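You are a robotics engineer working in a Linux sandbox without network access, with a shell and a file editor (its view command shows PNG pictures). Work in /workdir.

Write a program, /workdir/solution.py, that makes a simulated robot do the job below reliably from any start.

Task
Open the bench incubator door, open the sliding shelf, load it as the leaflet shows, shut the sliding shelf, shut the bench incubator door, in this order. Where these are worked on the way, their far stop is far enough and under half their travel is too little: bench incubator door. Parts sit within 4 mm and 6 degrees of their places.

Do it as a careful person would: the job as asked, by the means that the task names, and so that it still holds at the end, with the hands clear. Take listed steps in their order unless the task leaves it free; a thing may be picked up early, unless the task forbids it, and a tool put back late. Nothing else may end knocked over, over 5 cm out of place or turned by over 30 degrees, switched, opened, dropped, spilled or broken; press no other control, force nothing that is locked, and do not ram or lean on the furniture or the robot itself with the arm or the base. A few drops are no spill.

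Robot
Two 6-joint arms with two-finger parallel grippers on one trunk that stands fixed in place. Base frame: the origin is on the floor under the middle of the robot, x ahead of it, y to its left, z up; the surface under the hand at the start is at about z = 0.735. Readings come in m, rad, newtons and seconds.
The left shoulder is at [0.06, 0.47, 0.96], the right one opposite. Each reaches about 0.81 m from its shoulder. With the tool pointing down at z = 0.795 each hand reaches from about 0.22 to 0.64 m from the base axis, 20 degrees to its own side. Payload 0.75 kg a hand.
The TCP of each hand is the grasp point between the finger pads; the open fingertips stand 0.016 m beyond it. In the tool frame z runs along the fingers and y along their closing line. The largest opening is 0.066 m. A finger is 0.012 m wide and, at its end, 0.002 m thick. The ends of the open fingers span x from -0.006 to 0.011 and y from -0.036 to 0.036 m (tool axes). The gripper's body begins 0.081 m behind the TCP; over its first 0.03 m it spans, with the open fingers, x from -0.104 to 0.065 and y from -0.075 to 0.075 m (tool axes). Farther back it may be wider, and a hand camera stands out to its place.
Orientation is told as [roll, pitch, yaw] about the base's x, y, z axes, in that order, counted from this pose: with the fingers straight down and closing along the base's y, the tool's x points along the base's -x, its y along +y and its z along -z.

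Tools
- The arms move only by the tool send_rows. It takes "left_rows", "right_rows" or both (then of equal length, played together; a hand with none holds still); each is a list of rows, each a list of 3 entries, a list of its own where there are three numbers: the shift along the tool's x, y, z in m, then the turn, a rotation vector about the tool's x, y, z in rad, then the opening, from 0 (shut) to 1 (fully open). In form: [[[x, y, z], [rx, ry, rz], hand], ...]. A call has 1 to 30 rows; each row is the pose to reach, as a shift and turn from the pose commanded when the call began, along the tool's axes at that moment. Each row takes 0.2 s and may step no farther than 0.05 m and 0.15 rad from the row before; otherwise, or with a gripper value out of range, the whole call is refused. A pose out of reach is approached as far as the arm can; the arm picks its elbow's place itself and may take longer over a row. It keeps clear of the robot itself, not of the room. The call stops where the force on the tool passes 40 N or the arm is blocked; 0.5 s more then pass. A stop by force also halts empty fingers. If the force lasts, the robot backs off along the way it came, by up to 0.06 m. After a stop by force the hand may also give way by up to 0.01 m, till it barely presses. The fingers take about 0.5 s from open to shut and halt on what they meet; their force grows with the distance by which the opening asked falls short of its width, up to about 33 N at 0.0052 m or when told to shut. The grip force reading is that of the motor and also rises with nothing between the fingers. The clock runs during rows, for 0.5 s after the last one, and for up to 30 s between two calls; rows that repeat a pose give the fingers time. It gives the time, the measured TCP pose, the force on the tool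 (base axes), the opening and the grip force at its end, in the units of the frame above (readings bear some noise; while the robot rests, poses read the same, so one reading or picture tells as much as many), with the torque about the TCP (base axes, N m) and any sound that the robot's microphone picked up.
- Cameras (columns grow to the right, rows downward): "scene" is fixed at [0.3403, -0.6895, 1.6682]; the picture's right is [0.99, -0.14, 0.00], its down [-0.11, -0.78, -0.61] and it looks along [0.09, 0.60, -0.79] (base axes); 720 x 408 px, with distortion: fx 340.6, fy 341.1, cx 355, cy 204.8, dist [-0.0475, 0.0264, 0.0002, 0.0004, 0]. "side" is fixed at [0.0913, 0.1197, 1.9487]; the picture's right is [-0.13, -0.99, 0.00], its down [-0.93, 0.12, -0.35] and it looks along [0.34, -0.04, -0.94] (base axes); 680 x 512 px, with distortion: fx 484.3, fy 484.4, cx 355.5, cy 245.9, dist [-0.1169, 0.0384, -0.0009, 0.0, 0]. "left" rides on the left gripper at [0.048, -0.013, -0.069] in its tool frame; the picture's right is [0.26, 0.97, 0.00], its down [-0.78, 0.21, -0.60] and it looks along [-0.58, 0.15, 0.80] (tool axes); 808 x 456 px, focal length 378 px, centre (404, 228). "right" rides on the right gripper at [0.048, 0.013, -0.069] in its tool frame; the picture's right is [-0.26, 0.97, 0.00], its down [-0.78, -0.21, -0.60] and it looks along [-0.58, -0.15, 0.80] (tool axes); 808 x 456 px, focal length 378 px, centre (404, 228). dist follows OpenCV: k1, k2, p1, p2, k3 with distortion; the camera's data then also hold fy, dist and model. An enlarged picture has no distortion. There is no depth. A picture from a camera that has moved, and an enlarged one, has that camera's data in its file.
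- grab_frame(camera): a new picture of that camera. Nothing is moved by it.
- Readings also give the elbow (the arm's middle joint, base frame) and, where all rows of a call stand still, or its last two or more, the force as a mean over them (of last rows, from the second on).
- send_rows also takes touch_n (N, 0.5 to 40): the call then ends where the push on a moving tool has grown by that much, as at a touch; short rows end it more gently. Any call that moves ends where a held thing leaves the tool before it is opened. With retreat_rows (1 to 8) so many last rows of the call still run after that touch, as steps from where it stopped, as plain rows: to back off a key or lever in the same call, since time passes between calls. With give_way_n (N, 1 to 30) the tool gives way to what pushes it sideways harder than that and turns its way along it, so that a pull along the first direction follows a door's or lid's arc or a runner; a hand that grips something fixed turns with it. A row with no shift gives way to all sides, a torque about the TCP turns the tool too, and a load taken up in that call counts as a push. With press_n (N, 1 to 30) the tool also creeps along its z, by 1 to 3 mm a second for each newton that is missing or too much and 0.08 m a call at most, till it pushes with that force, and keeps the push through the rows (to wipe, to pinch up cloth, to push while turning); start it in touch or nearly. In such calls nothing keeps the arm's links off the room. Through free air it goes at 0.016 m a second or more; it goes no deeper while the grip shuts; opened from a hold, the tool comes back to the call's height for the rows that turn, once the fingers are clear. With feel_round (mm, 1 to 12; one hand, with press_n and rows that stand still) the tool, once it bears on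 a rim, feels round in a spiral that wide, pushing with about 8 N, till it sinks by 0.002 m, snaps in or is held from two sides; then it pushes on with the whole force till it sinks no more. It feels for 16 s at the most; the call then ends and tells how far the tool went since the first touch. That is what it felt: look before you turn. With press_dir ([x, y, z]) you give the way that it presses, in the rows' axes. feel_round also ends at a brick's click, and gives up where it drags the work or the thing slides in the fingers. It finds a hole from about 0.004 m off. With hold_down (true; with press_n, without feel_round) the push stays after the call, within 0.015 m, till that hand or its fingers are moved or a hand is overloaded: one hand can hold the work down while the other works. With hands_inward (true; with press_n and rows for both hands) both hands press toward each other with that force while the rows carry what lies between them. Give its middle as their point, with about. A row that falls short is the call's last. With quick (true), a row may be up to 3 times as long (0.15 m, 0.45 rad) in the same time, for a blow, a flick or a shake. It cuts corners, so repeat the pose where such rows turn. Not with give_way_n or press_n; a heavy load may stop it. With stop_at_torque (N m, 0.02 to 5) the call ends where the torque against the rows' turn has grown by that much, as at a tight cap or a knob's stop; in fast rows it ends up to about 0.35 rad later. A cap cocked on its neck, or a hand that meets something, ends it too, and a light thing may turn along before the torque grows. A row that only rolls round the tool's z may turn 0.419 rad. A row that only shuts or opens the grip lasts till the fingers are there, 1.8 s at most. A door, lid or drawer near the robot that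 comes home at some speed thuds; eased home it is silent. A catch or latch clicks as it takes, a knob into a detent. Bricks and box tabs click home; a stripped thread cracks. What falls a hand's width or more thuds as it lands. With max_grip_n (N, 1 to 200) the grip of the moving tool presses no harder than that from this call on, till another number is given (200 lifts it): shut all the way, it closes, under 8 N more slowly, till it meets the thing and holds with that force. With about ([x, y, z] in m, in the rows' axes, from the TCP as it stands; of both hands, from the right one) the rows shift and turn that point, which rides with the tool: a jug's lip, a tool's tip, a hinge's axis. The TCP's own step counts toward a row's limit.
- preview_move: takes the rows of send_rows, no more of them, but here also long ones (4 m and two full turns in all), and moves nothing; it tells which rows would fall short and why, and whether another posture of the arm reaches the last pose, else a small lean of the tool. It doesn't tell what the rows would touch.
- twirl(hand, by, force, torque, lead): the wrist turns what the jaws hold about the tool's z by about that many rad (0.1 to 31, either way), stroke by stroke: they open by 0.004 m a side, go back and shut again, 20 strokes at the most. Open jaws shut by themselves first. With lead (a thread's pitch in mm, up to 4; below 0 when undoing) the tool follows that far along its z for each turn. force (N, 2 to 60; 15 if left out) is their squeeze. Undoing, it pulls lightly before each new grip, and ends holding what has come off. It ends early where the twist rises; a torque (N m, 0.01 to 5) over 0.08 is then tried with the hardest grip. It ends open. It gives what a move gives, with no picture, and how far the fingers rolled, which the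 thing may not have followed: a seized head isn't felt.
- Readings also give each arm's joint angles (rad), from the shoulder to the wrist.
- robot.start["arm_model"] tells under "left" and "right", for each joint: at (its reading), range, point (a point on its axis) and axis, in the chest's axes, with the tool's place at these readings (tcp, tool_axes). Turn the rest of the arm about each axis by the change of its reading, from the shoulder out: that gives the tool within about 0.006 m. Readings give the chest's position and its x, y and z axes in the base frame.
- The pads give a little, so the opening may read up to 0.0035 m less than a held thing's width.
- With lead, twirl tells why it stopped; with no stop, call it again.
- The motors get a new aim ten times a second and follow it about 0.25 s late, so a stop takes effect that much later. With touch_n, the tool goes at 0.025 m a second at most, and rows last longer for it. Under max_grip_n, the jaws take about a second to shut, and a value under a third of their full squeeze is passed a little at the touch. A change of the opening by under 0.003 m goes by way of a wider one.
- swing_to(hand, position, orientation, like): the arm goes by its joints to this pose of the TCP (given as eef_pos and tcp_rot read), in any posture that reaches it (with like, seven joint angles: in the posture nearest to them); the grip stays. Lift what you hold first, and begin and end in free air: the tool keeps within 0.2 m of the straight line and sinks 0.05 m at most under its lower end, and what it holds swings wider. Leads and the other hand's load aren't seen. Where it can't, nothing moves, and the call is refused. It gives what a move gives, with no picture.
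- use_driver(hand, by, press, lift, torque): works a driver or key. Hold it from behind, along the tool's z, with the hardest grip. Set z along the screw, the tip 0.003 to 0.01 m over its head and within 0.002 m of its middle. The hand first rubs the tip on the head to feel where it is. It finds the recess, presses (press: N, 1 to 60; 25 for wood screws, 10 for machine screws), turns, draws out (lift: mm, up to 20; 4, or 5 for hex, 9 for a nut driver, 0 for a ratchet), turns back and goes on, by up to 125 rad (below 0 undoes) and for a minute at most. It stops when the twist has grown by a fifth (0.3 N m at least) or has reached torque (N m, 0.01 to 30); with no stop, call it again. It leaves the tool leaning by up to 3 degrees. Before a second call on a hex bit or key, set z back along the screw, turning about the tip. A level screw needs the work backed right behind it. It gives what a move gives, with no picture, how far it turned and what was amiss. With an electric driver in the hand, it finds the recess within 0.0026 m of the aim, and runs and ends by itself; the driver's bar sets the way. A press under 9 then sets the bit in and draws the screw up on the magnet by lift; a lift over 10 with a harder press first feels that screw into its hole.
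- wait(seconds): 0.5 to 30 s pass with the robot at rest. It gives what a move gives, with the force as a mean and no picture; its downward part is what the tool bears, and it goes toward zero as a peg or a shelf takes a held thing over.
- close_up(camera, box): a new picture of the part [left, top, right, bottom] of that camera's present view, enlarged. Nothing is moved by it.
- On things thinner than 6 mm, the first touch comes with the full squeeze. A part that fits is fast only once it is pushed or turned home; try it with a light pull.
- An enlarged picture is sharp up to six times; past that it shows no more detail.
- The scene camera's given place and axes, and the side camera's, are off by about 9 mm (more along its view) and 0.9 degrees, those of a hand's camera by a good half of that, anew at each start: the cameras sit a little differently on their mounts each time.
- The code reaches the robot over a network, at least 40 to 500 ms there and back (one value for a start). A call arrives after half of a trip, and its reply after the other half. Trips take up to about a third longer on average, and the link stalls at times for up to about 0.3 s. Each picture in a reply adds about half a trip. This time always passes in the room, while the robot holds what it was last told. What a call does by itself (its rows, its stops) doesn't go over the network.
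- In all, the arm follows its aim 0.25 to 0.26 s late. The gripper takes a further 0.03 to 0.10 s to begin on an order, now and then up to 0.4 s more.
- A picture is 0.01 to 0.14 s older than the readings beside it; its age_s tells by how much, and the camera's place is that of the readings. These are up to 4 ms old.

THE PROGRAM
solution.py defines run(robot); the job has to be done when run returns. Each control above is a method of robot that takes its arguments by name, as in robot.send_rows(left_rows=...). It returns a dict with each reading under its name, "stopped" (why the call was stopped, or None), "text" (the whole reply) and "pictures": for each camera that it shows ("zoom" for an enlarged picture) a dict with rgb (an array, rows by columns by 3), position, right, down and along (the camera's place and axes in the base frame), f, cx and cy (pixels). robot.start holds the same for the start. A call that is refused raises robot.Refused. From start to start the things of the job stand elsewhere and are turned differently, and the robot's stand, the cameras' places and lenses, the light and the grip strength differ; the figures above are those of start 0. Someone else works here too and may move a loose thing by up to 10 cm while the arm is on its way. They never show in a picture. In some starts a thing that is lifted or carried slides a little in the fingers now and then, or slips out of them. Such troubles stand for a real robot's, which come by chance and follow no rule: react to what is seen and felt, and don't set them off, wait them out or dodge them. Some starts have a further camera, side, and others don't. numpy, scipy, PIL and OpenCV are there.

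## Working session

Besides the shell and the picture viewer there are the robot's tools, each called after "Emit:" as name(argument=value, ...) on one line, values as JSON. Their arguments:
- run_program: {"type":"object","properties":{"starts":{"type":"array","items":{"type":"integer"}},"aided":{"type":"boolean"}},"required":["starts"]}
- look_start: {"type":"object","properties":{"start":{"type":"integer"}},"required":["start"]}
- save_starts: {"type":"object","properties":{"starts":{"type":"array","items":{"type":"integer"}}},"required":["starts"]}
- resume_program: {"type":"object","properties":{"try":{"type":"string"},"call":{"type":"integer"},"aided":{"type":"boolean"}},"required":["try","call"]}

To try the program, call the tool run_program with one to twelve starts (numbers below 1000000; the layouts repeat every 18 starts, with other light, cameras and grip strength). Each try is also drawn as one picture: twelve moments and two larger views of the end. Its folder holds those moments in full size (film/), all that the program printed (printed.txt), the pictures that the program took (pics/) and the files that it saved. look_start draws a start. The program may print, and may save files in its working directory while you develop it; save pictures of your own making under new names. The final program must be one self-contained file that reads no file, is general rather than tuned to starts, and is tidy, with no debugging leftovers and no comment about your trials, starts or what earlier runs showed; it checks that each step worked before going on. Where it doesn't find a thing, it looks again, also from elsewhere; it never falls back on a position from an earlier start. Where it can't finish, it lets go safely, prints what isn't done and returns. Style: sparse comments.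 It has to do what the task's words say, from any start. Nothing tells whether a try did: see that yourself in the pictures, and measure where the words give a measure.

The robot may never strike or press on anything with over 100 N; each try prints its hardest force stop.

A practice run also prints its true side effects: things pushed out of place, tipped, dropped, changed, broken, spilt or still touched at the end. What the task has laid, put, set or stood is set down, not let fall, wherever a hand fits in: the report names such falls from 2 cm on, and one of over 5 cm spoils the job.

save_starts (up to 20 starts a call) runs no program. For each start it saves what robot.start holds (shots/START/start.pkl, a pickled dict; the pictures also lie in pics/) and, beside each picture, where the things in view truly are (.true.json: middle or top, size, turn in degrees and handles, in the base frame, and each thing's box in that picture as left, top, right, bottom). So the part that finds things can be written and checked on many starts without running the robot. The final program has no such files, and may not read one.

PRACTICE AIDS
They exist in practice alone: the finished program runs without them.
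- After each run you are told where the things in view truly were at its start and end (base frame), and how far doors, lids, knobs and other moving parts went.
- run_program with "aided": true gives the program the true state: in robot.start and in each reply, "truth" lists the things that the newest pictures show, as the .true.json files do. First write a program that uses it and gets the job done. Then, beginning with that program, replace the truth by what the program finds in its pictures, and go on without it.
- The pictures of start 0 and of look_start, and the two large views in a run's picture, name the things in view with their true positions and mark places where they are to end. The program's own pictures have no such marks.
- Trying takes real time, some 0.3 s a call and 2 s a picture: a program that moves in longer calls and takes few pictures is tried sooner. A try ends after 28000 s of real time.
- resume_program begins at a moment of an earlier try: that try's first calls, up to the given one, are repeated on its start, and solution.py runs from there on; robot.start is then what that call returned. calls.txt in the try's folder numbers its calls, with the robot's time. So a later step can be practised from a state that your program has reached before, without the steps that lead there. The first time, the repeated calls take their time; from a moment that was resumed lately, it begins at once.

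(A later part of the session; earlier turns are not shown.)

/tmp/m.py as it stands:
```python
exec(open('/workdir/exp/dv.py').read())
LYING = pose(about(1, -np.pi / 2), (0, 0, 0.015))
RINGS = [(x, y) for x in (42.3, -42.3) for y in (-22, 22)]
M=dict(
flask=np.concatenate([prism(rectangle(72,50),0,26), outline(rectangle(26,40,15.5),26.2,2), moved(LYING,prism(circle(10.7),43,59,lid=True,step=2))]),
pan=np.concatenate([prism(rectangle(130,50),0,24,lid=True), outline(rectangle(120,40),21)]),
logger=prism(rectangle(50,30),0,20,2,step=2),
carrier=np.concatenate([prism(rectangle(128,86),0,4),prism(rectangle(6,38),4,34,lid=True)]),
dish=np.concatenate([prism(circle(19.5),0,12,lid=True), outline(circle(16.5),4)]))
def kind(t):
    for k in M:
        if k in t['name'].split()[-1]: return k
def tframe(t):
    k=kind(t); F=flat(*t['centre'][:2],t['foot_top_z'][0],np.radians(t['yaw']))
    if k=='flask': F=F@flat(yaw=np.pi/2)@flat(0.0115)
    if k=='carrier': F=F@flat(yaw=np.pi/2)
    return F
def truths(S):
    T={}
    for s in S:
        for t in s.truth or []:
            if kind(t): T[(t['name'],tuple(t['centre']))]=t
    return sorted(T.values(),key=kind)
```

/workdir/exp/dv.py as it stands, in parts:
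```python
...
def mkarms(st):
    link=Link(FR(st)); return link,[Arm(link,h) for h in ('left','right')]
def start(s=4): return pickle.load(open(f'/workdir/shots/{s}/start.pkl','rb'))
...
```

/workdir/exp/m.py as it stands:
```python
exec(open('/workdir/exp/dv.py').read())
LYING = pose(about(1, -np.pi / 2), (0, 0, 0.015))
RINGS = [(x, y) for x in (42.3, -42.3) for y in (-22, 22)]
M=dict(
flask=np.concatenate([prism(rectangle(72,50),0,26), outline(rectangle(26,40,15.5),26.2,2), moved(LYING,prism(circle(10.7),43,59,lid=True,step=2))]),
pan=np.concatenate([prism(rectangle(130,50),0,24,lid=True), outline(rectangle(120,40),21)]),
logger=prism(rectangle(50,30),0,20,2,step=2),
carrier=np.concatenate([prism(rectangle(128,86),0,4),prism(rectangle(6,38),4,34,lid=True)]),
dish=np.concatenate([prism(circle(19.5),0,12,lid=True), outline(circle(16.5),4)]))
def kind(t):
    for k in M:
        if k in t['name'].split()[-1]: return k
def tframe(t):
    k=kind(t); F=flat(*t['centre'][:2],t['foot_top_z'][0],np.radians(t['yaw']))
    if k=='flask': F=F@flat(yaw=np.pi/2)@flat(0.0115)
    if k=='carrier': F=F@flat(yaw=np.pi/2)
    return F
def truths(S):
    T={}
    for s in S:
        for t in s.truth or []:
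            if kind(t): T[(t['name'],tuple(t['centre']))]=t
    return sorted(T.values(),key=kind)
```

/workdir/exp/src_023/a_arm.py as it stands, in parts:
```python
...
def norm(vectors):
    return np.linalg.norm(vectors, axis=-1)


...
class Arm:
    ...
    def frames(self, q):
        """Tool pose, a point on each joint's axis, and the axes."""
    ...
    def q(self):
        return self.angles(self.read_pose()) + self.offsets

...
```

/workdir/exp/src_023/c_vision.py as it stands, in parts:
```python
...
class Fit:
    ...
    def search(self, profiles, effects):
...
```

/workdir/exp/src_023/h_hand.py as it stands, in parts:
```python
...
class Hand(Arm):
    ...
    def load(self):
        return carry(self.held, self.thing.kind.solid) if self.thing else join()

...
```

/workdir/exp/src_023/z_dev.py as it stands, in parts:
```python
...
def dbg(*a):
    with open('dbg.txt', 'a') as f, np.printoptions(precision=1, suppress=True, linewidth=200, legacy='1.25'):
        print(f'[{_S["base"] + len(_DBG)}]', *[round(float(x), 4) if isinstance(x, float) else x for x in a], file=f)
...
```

View /workdir/v/a.png

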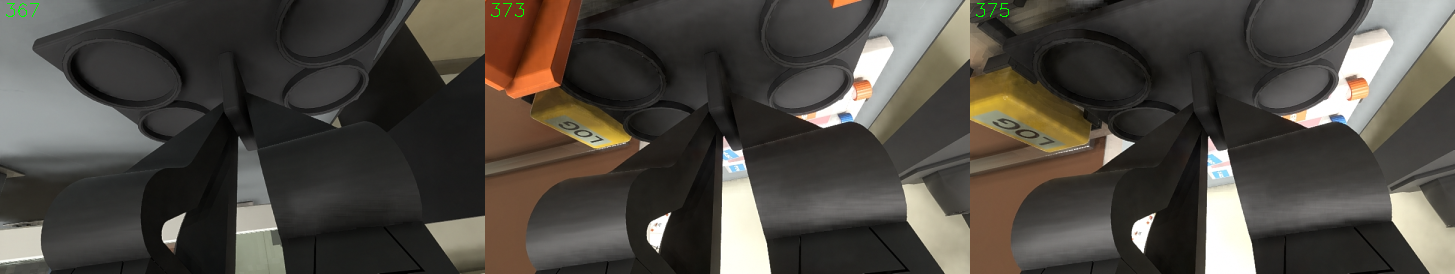

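```bash
cd /workdir; cat > exp/fb.py <<'E'
exec(open('/workdir/exp/m.py').read())
R=[]
link,A=mkarms(start(4))
for d in sorted(glob.glob('runs/023*')):
    st,L=pickle.load(open(d+'/log.pkl','rb'))
    for n,e in enumerate(L):
        if e['name']!='send_rows' or e['reply'].get('stopped'): continue
        a=A['right_rows' in e['args']]; link.readings=e['read']; q=a.q
        R.append([q[2]-a.crook,q[4],norm(np.array(e['read'][a.name+'_wrist_force'])),norm((a.frames(q)[1][5]-a.shoulder)[:2])])
R=np.array(R)
for c,bins in((0,[.2,.4,.5,.6,.7,.8,.9,1,1.2,1.5,2,2.3,3]),(1,[0,.4,.5,.7,1,3])):
  for lo,hi in itertools.pairwise(bins):
    m=(R[:,c]>lo)&(R[:,c]<=hi)
    if m.any(): print(c,lo,m.sum(),np.percentile(R[m,2],[50,90,98,100]).round())
E
OMP_NUM_THREADS=1 python3 exp/fb.py; cat > exp/st.py <<'E'
import re,glob,sys,numpy as np
np.set_printoptions(precision=1,suppress=True,linewidth=200)
D={}
for f in sorted(glob.glob(f'/workdir/runs/{sys.argv[1]}*/dbg.txt')):
    run=f.split('/')[-2]
    for l in open(f):
        m=re.search(r'MOVE (.*?) (left|right) \d+ (\(.*?\))',l)
        if m: arm,g=m[2],m[3]
        m=re.search(r'^\[(\d+)\] +(load|fit) ([a-z ]+?) [\d.]+ .*\[(.*?)\] (\S+)deg',l)
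        if m:
            e=np.r_[eval(m[4]),float(m[5])]; D.setdefault((m[2],m[3].split()[-1]),[]).append(e); D.setdefault((run,arm),[]).append(e)
            if np.abs(e).max()>float(sys.argv[2]) : print(run,m[1],m[2],m[3],arm,g,e)
for k in sorted(D): print(k,len(D[k]),np.median(D[k],0),np.percentile(np.abs(D[k]-np.median(D[k],0)),90,0))
E
python3 exp/st.py 023 2.6
```

```text
0 0.2 10 [30. 36. 38. 39.]
0 0.4 83 [18. 35. 37. 38.]
0 0.5 167 [15. 33. 37. 38.]
0 0.6 198 [17. 31. 34. 36.]
0 0.7 251 [13. 29. 32. 34.]
0 0.8 215 [18. 27. 30. 31.]
0 0.9 382 [11. 25. 28. 38.]
0 1 849 [11. 22. 26. 37.]
0 1.2 1123 [11. 20. 23. 38.]
0 1.5 1630 [13. 17. 22. 34.]
0 2 329 [11. 15. 17. 27.]
0 2.3 61 [12. 16. 17. 20.]
1 0 6 [ 7. 10. 11. 12.]
1 0.4 60 [11. 17. 20. 24.]
1 0.5 671 [10. 17. 22. 29.]
1 0.7 1328 [11. 21. 28. 38.]
1 1 3233 [13. 25. 32. 39.]
023_start0 210 load pan right (50, 0, 12, 0, 0, 0.0, 0.0) [ 3.3  0.8 -2.2  0.3]
023_start0 262 load pan left (2.4, 64, 24, 0.52, 1, 1.6, 0.0) [ 3.5  2.   2.8 -0.1]
023_start0 264 load pan left (2.4, 64, 24, 0.52, 1, 1.6, 0.0) [ 3.2  2.4  1.2 -0.4]
023_start0 269 load pan left (2.4, 64, 24, 0.52, 1, 1.6, 0.0) [ 4.1  0.8  1.4 -0. ]
023_start0 294 fit pan left (50, -30, 12, 0, 0, 0.0, 0.0) [1.3 6.3 3.  0.1]
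023_start0 298 fit pan left (50, -30, 12, 0, 0, 0.0, 0.0) [1.2 5.8 0.4 0.2]
023_start0 309 load pan left (50, -30, 12, 0, 0, 0.0, 0.0) [ 0.4  3.6 -0.   0.3]
023_start0 317 fit pan left (2.4, 64, 24, 0.52, 1, 1.6, 0.0) [0.6 4.4 3.  0.3]
023_start0 319 fit pan left (2.4, 64, 24, 0.52, 1, 1.6, 0.0) [0.4 6.1 0.1 0.3]
023_start0 357 fit logger right (30, 0, 15, 0, 0, 0, 0.0) [ 3.1  0.4 -1.  -0.1]
023_start0 359 fit logger right (30, 0, 15, 0, 0, 0, 0.0) [ 3.6  0.3 -1.7  0.1]
023_start0 364 load logger right (30, 0, 15, 0, 0, 0, 0.0) [ 3.7  0.7 -1.8  0.6]
023_start0 689 fit dish right (38.5, 0, 11, -0.45, 0, 0.0, 0.0) [ 2.8  0.3 -0.9  0. ]
023_start0 691 fit dish right (38.5, 0, 11, -0.45, 0, 0.0, 0.0) [ 2.9  0.3 -0.9  0. ]
023_start0 733 load dish right (38.5, 0, 10, 0, 0, 0.0, 0.0) [ 2.9  0.1 -1.1  0. ]
023_start0 886 load blue flask left (21, -51, 15, -0.55, 0, 0.0, -0.55) [2.  2.9 2.8 3.6]
023_start0 888 load blue flask left (21, -51, 15, -0.55, 0, 0.0, -0.55) [2.9 2.3 3.2 3.3]
023_start1 91 load pan left (50, 0, 12, 0.25, 0, 0.0, 0.0) [-7.  -1.9  1.3  0.6]
023_start1 168 load pan left (50, 0, 12, 0, 0, 0.0, 0.0) [ 0.4 -1.8 -2.9 -0.1]
023_start1 222 fit logger right (50, 0, 15, -0.25, 0, 1.6, 0.0) [-3.4  0.7 -0.2  0.1]
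023_start1 224 fit logger right (50, 0, 15, -0.25, 0, 1.6, 0.0) [-3.2  0.9 -0.9 -0. ]
023_start1 229 load logger right (50, 0, 15, -0.25, 0, 1.6, 0.0) [-3.1  1.4 -0.  -0. ]
023_start1 252 load logger left (50, 0, 15, -0.25, 0, 1.6, 0.0) [-0.3 -3.2  0.4  0. ]
023_start1 258 load logger left (50, 0, 15, -0.25, 0, 1.6, 0.0) [-0.7 -3.5  0.8 -0.5]
023_start1 276 load logger left (50, 0, 15, -0.75, 0, 1.6, 0.0) [-0.1 -4.3 -6.2  0.3]
023_start1 305 fit carrier right (6, 0, 20, -0.25, 0, 1.6, 0.0) [-4.   1.7 -0.8 -0.3]
023_start1 308 fit carrier right (6, 0, 20, -0.25, 0, 1.6, 0.0) [-4.2  1.6 -0.3 -0.3]
023_start1 312 load carrier right (6, 0, 20, -0.25, 0, 1.6, 0.0) [-3.8  1.4  0.9 -0.2]
023_start1 345 fit carrier right (6, 0, 20, -0.25, 0, 1.6, 0.0) [-3.6  1.9 -0.9 -0. ]
023_start1 347 fit carrier right (6, 0, 20, -0.25, 0, 1.6, 0.0) [-3.8  1.9 -0.3  0. ]
023_start1 377 load carrier left (6, 0, 20, 0, 0, 1.6, 0.0) [ 0.3 -2.9  1.4  0.3]
023_start1 407 fit dish right (38.5, 0, 10, 0.15, 0, 0.0, 0.0) [-4.2  2.1  0.1  0. ]
023_start1 409 fit dish right (38.5, 0, 10, 0.15, 0, 0.0, 0.0) [-4.3  2.  -0.3  0. ]
023_start1 413 load dish right (38.5, 0, 10, 0.15, 0, 0.0, 0.0) [-4.5  2.3  0.4  0. ]
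023_start1 468 fit dish right (38.5, 0, 10, 0, 0, 0.0, 0.0) [-3.6  1.1 -1.4  0. ]
023_start1 470 fit dish right (38.5, 0, 10, 0, 0, 0.0, 0.0) [-3.5  1.1 -0.9  0. ]
023_start1 475 load dish right (38.5, 0, 10, 0, 0, 0.0, 0.0) [-3.   1.8 -0.4  0. ]
023_start2 320 load carrier left (6, 0, 20, -0.25, 0, 1.6, 0.0) [-2.1 -0.1  2.9  0.1]
023_start2 371 fit dish left (38.5, 0, 10, 0.15, 0, 0.0, 0.0) [ 1.5 -0.3 -2.8  0. ]
023_start2 525 load orange flask left (21, -51, 15, -0.35, 0, 0.0, 0) [ 0.6  0.2 -6.   0.8]
023_start2 529 load orange flask left (21, -51, 15, -0.35, 0, 0.0, 0) [ 0.9 -0.3 -2.7  1.1]
023_start2 587 load orange flask left (21, -51, 15, 0, 0, 0.0, 0) [ 6.4 -0.7  1.2 -0.7]
023_start2 635 load blue flask left (21, -51, 15, -0.45, 0, 0.0, -0.55) [ 1.5  1.3 -4.4  4.3]
023_start2 651 fit blue flask right (21, -51, 15, -0.7, 0, 0.0, -0.65) [-1.7 -0.6 -5.  -0.4]
023_start2 654 fit blue flask right (21, -51, 15, -0.7, 0, 0.0, -0.65) [-1.4 -0.1 -3.6 -1.8]
023_start2 658 load blue flask right (21, -51, 15, -0.7, 0, 0.0, -0.65) [-3.7 -0.5 -4.5 -5.4]
023_start2 661 load blue flask right (21, -51, 15, -0.7, 0, 0.0, -0.65) [-3.2 -1.4 -5.1  1.6]
023_start2 663 load blue flask right (21, -51, 15, -0.7, 0, 0.0, -0.65) [-3.2 -1.8 -5.1  1.2]
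023_start2 672 load blue flask right (21, -51, 15, -0.7, 0, 0.0, -0.65) [  0.1  -7.7 -16.4  25.4]
023_start3 83 fit pan right (50, 0, 12, 0, 0, 0.0, 0.0) [ 0.9 -3.2  1.8 -0.4]
023_start5 90 load carrier left (6, 0, 20, -0.75, 0, 1.6, 0.0) [ 4.8 -2.8  3.3 -0.2]
023_start5 97 load carrier left (6, 0, 20, -0.75, 0, 1.6, 0.0) [ 2.5  3.3  3.4 -0.6]
023_start5 246 load pan left (2.4, 64, 24, 0.52, 1, 1.6, 0.0) [ 0.2 -3.1 -0.8  0.2]
023_start5 249 load pan left (2.4, 64, 24, 0.52, 1, 1.6, 0.0) [-0.2 -3.1 -1.2 -0.4]
023_start5 294 load logger left (50, 0, 15, -0.75, 0, 1.6, 0.0) [ 0.1 -3.2  0.4 -0.1]
023_start5 327 load carrier left (6, 0, 20, 0, 0, 1.6, 0.0) [ 1.8 -2.8  0.6  0.2]
023_start5 392 load dish left (38.5, 0, 10, 0.15, 0, 0.0, 0.0) [ 0.9 -2.8 -0.2  0. ]
023_start5 408 load dish left (38.5, 0, 10, 0.15, 0, 0.0, 0.0) [ 0.5 -2.8 -0.6  0. ]
023_start5 523 load dish left (38.5, 0, 11, -0.45, 0, 0.0, 0.0) [-0.4 -2.7 -0.   0. ]
023_start5 787 load orange flask left (21, -51, 15, -0.35, 0, 0.0, 0) [ 0.8 -2.3 -8.4 -1.4]
023_start5 791 load orange flask left (21, -51, 15, -0.35, 0, 0.0, 0) [ 2.3 -1.9 -7.2 -1. ]
023_start5 793 load orange flask left (21, -51, 15, -0.35, 0, 0.0, 0) [ 2.1 -1.9 -7.8 -1. ]
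023_start5 801 load orange flask left (21, -51, 15, -0.35, 0, 0.0, 0) [ 2.5 -1.6 -6.1  0. ]
023_start5 812 load orange flask left (21, -51, 15, -0.35, 0, 0.0, 0) [ 3.  -0.4 -6.  -0.3]
023_start5 818 load orange flask left (21, -51, 15, -0.35, 0, 0.0, 0) [ 2.4 -1.3 -3.9 -0.1]
023_start5 878 load orange flask left (21, -51, 15, 0, 0, 0.0, 0) [ 7.  -1.4 -1.1  1. ]
023_start5 889 load orange flask left (21, -51, 15, 0, 0, 0.0, 0) [ 6.6 -0.7 -0.9  0.2]
023_start5 897 load orange flask left (21, -51, 15, 0, 0, 0.0, 0) [ 5.5 -0.7 -1.   0.2]
023_start5 904 load orange flask left (21, -51, 15, 0, 0, 0.0, 0) [ 5.4 -1.1 -0.9  0. ]
023_start5 973 load blue flask left (21, -51, 15, -0.45, 0, 0.0, -0.55) [ 1.4 -2.7 -1.4  0.7]
023_start5 1008 load blue flask left (21, -51, 15, -0.2, 0, 0.0, -0.45) [ 0.9 -3.7 -2.5 -1.1]
023_start7 258 load pan left (2.4, 64, 24, 0.52, 1, 1.6, 0.0) [-3.3 -1.2  1.4 -1.4]
023_start7 260 load pan left (2.4, 64, 24, 0.52, 1, 1.6, 0.0) [-3.4 -1.5  1.3 -1.5]
023_start7 262 load pan left (2.4, 64, 24, 0.52, 1, 1.6, 0.0) [-3.2 -0.6  1.3 -1.2]
023_start7 264 load pan left (2.4, 64, 24, 0.52, 1, 1.6, 0.0) [-3.2 -0.5  0.6 -2. ]
023_start7 284 load pan left (2.4, 64, 24, 0.52, 1, 1.6, 0.0) [-4.1 -0.2  1.1 -2.2]
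023_start7 378 load carrier left (6, 0, 20, 0, 0, 1.6, 0.0) [-0.4 -3.1  0.7  0.4]
023_start7 813 load blue flask left (21, -51, 15, -0.55, 1, 0.0, -0.3) [ 0.7 -1.2 -4.  -3.6]
023_start7 818 load blue flask left (21, -51, 15, -0.55, 1, 0.0, -0.3) [-1.5 -1.5 -3.4 -2.5]
023_start7 820 load blue flask left (21, -51, 15, -0.55, 1, 0.0, -0.3) [-2.3 -1.6 -2.9 -2.8]
023_start8 310 load logger right (50, 0, 15, 0.25, 0, 1.6, 0.0) [ 0.1 -2.9 -2.  -0.2]
023_start8 367 load carrier right (6, 0, 20, -0.5, 0, 1.6, 0.0) [ 1.3 -2.7  1.1  0.4]
023_start8 373 load carrier right (6, 0, 20, -0.5, 0, 1.6, 0.0) [ 0.4 -2.8  1.2  0.1]
023_start8 375 load carrier right (6, 0, 20, -0.5, 0, 1.6, 0.0) [ 0.7 -3.8  1.  -0.1]
023_start8 411 load carrier right (6, 0, 20, -0.5, 0, 1.6, 0.0) [ 0.5 -2.7  1.5  0.3]
023_start9 190 load pan right (50, -30, 12, -0.25, 0, 0.0, 0.0) [-1.5 -2.7  0.4 -0. ]
023_start9 208 fit pan left (50, 30, 12, 0, 0, 0.0, 0.0) [-0.5  0.7  2.8  0.2]
023_start9 219 load pan left (50, 30, 12, 0, 0, 0.0, 0.0) [ 0.8  6.2  0.9 -0.4]
023_start9 735 load blue flask left (21, -51, 15, -0.35, 0, 0.0, -0.45) [ 2.9 -0.3 -1.8  0.2]
('023_start0', 'left') 120 [0.2 1.1 0.7 0. ] [1.4 0.9 1.9 0.5]
('023_start0', 'right') 17 [ 2.2  0.4 -0.9  0. ] [1.7 0.5 1.9 0.3]
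('023_start1', 'left') 38 [-0.5 -1.9 -0.3  0. ] [2.  1.  1.9 0.6]
('023_start1', 'right') 19 [-3.5  1.8 -0.2  0. ] [2.2 0.8 1.3 0.3]
('023_start2', 'left') 62 [ 0.6 -0.2 -0.2  0.2] [1.5 0.9 2.3 0.9]
('023_start2', 'right') 32 [ 0.  -0.9  0.1  0. ] [1.7 0.7 5.1 1.6]
('023_start3', 'left') 4 [-0.6 -1.1 -0.3 -0.2] [1.8 0.4 0.3 0.1]
('023_start3', 'right') 5 [-0.6 -2.4  1.2 -0.3] [1.6 0.9 1.  0.2]
('023_start5', 'left') 83 [ 0.7 -2.  -0.6  0. ] [1.8 1.1 2.  0.7]
('023_start5', 'right') 64 [ 0.5  0.1 -0.1  0. ] [1.2 0.8 0.9 0.2]
('023_start7', 'left') 94 [-0.5 -0.3 -0.1  0. ] [1.3 0.9 1.4 0.8]
('023_start7', 'right') 33 [ 0.   1.5 -0.5  0. ] [0.8 0.5 0.9 0.3]
('023_start8', 'left') 30 [-0.4  0.1  0.4  0. ] [0.7 0.9 1.4 0.4]
('023_start8', 'right') 14 [ 0.1 -1.3  0.6  0.1] [1.1 1.6 1.1 0.4]
('023_start9', 'left') 85 [ 0.4  0.1  0.2 -0.1] [1.7 1.  1.8 0.4]
('023_start9', 'right') 20 [ 0.5 -1.   0.   0. ] [0.6 1.2 0.9 0.3]
('fit', 'carrier') 32 [-0.6 -0.1  0.1  0.1] [3.2 2.2 1.8 0.5]
('fit', 'dish') 102 [-0.1  0.2 -0.3  0. ] [1.8 1.9 1.3 0. ]
('fit', 'flask') 66 [ 0.2 -0.2  0.  -0.1] [1.2 2.  1.4 0.6]
('fit', 'logger') 34 [-0.1 -0.1  0.1  0. ] [2.8 1.3 1.7 0.5]
('fit', 'pan') 49 [-0.4  0.2  0.6  0. ] [1.6 2.8 2.  0.5]
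('load', 'carrier') 39 [0. 0. 1. 0.] [2.1 2.8 1.9 0.4]
('load', 'dish') 158 [ 0.5  0.  -0.2  0. ] [1.3 2.  1.1 0. ]
('load', 'flask') 112 [ 0.3 -0.3 -0.5  0. ] [2.5 1.9 3.7 1.6]
('load', 'logger') 43 [-0.3 -0.2  0.3  0. ] [2.  2.6 1.8 0.5]
('load', 'pan') 85 [-0.3 -0.3  0.  -0.1] [2.9 2.3 1.8 1. ]
```

```bash
cd /workdir; ls; wc -l src/*.py
```

```text
ed.py
exp
lg
mk.sh
mont.py
pics
runs
shots
solution.py
src
start0
tr.py
v
  302 src/a_arm.py
   85 src/b_solid.py
  194 src/c_vision.py
  125 src/d_calib.py
  108 src/e_scene.py
   81 src/f_find.py
  324 src/g_plan.py
  213 src/h_hand.py
  324 src/i_job.py
   78 src/z_dev.py
 1834 total
```

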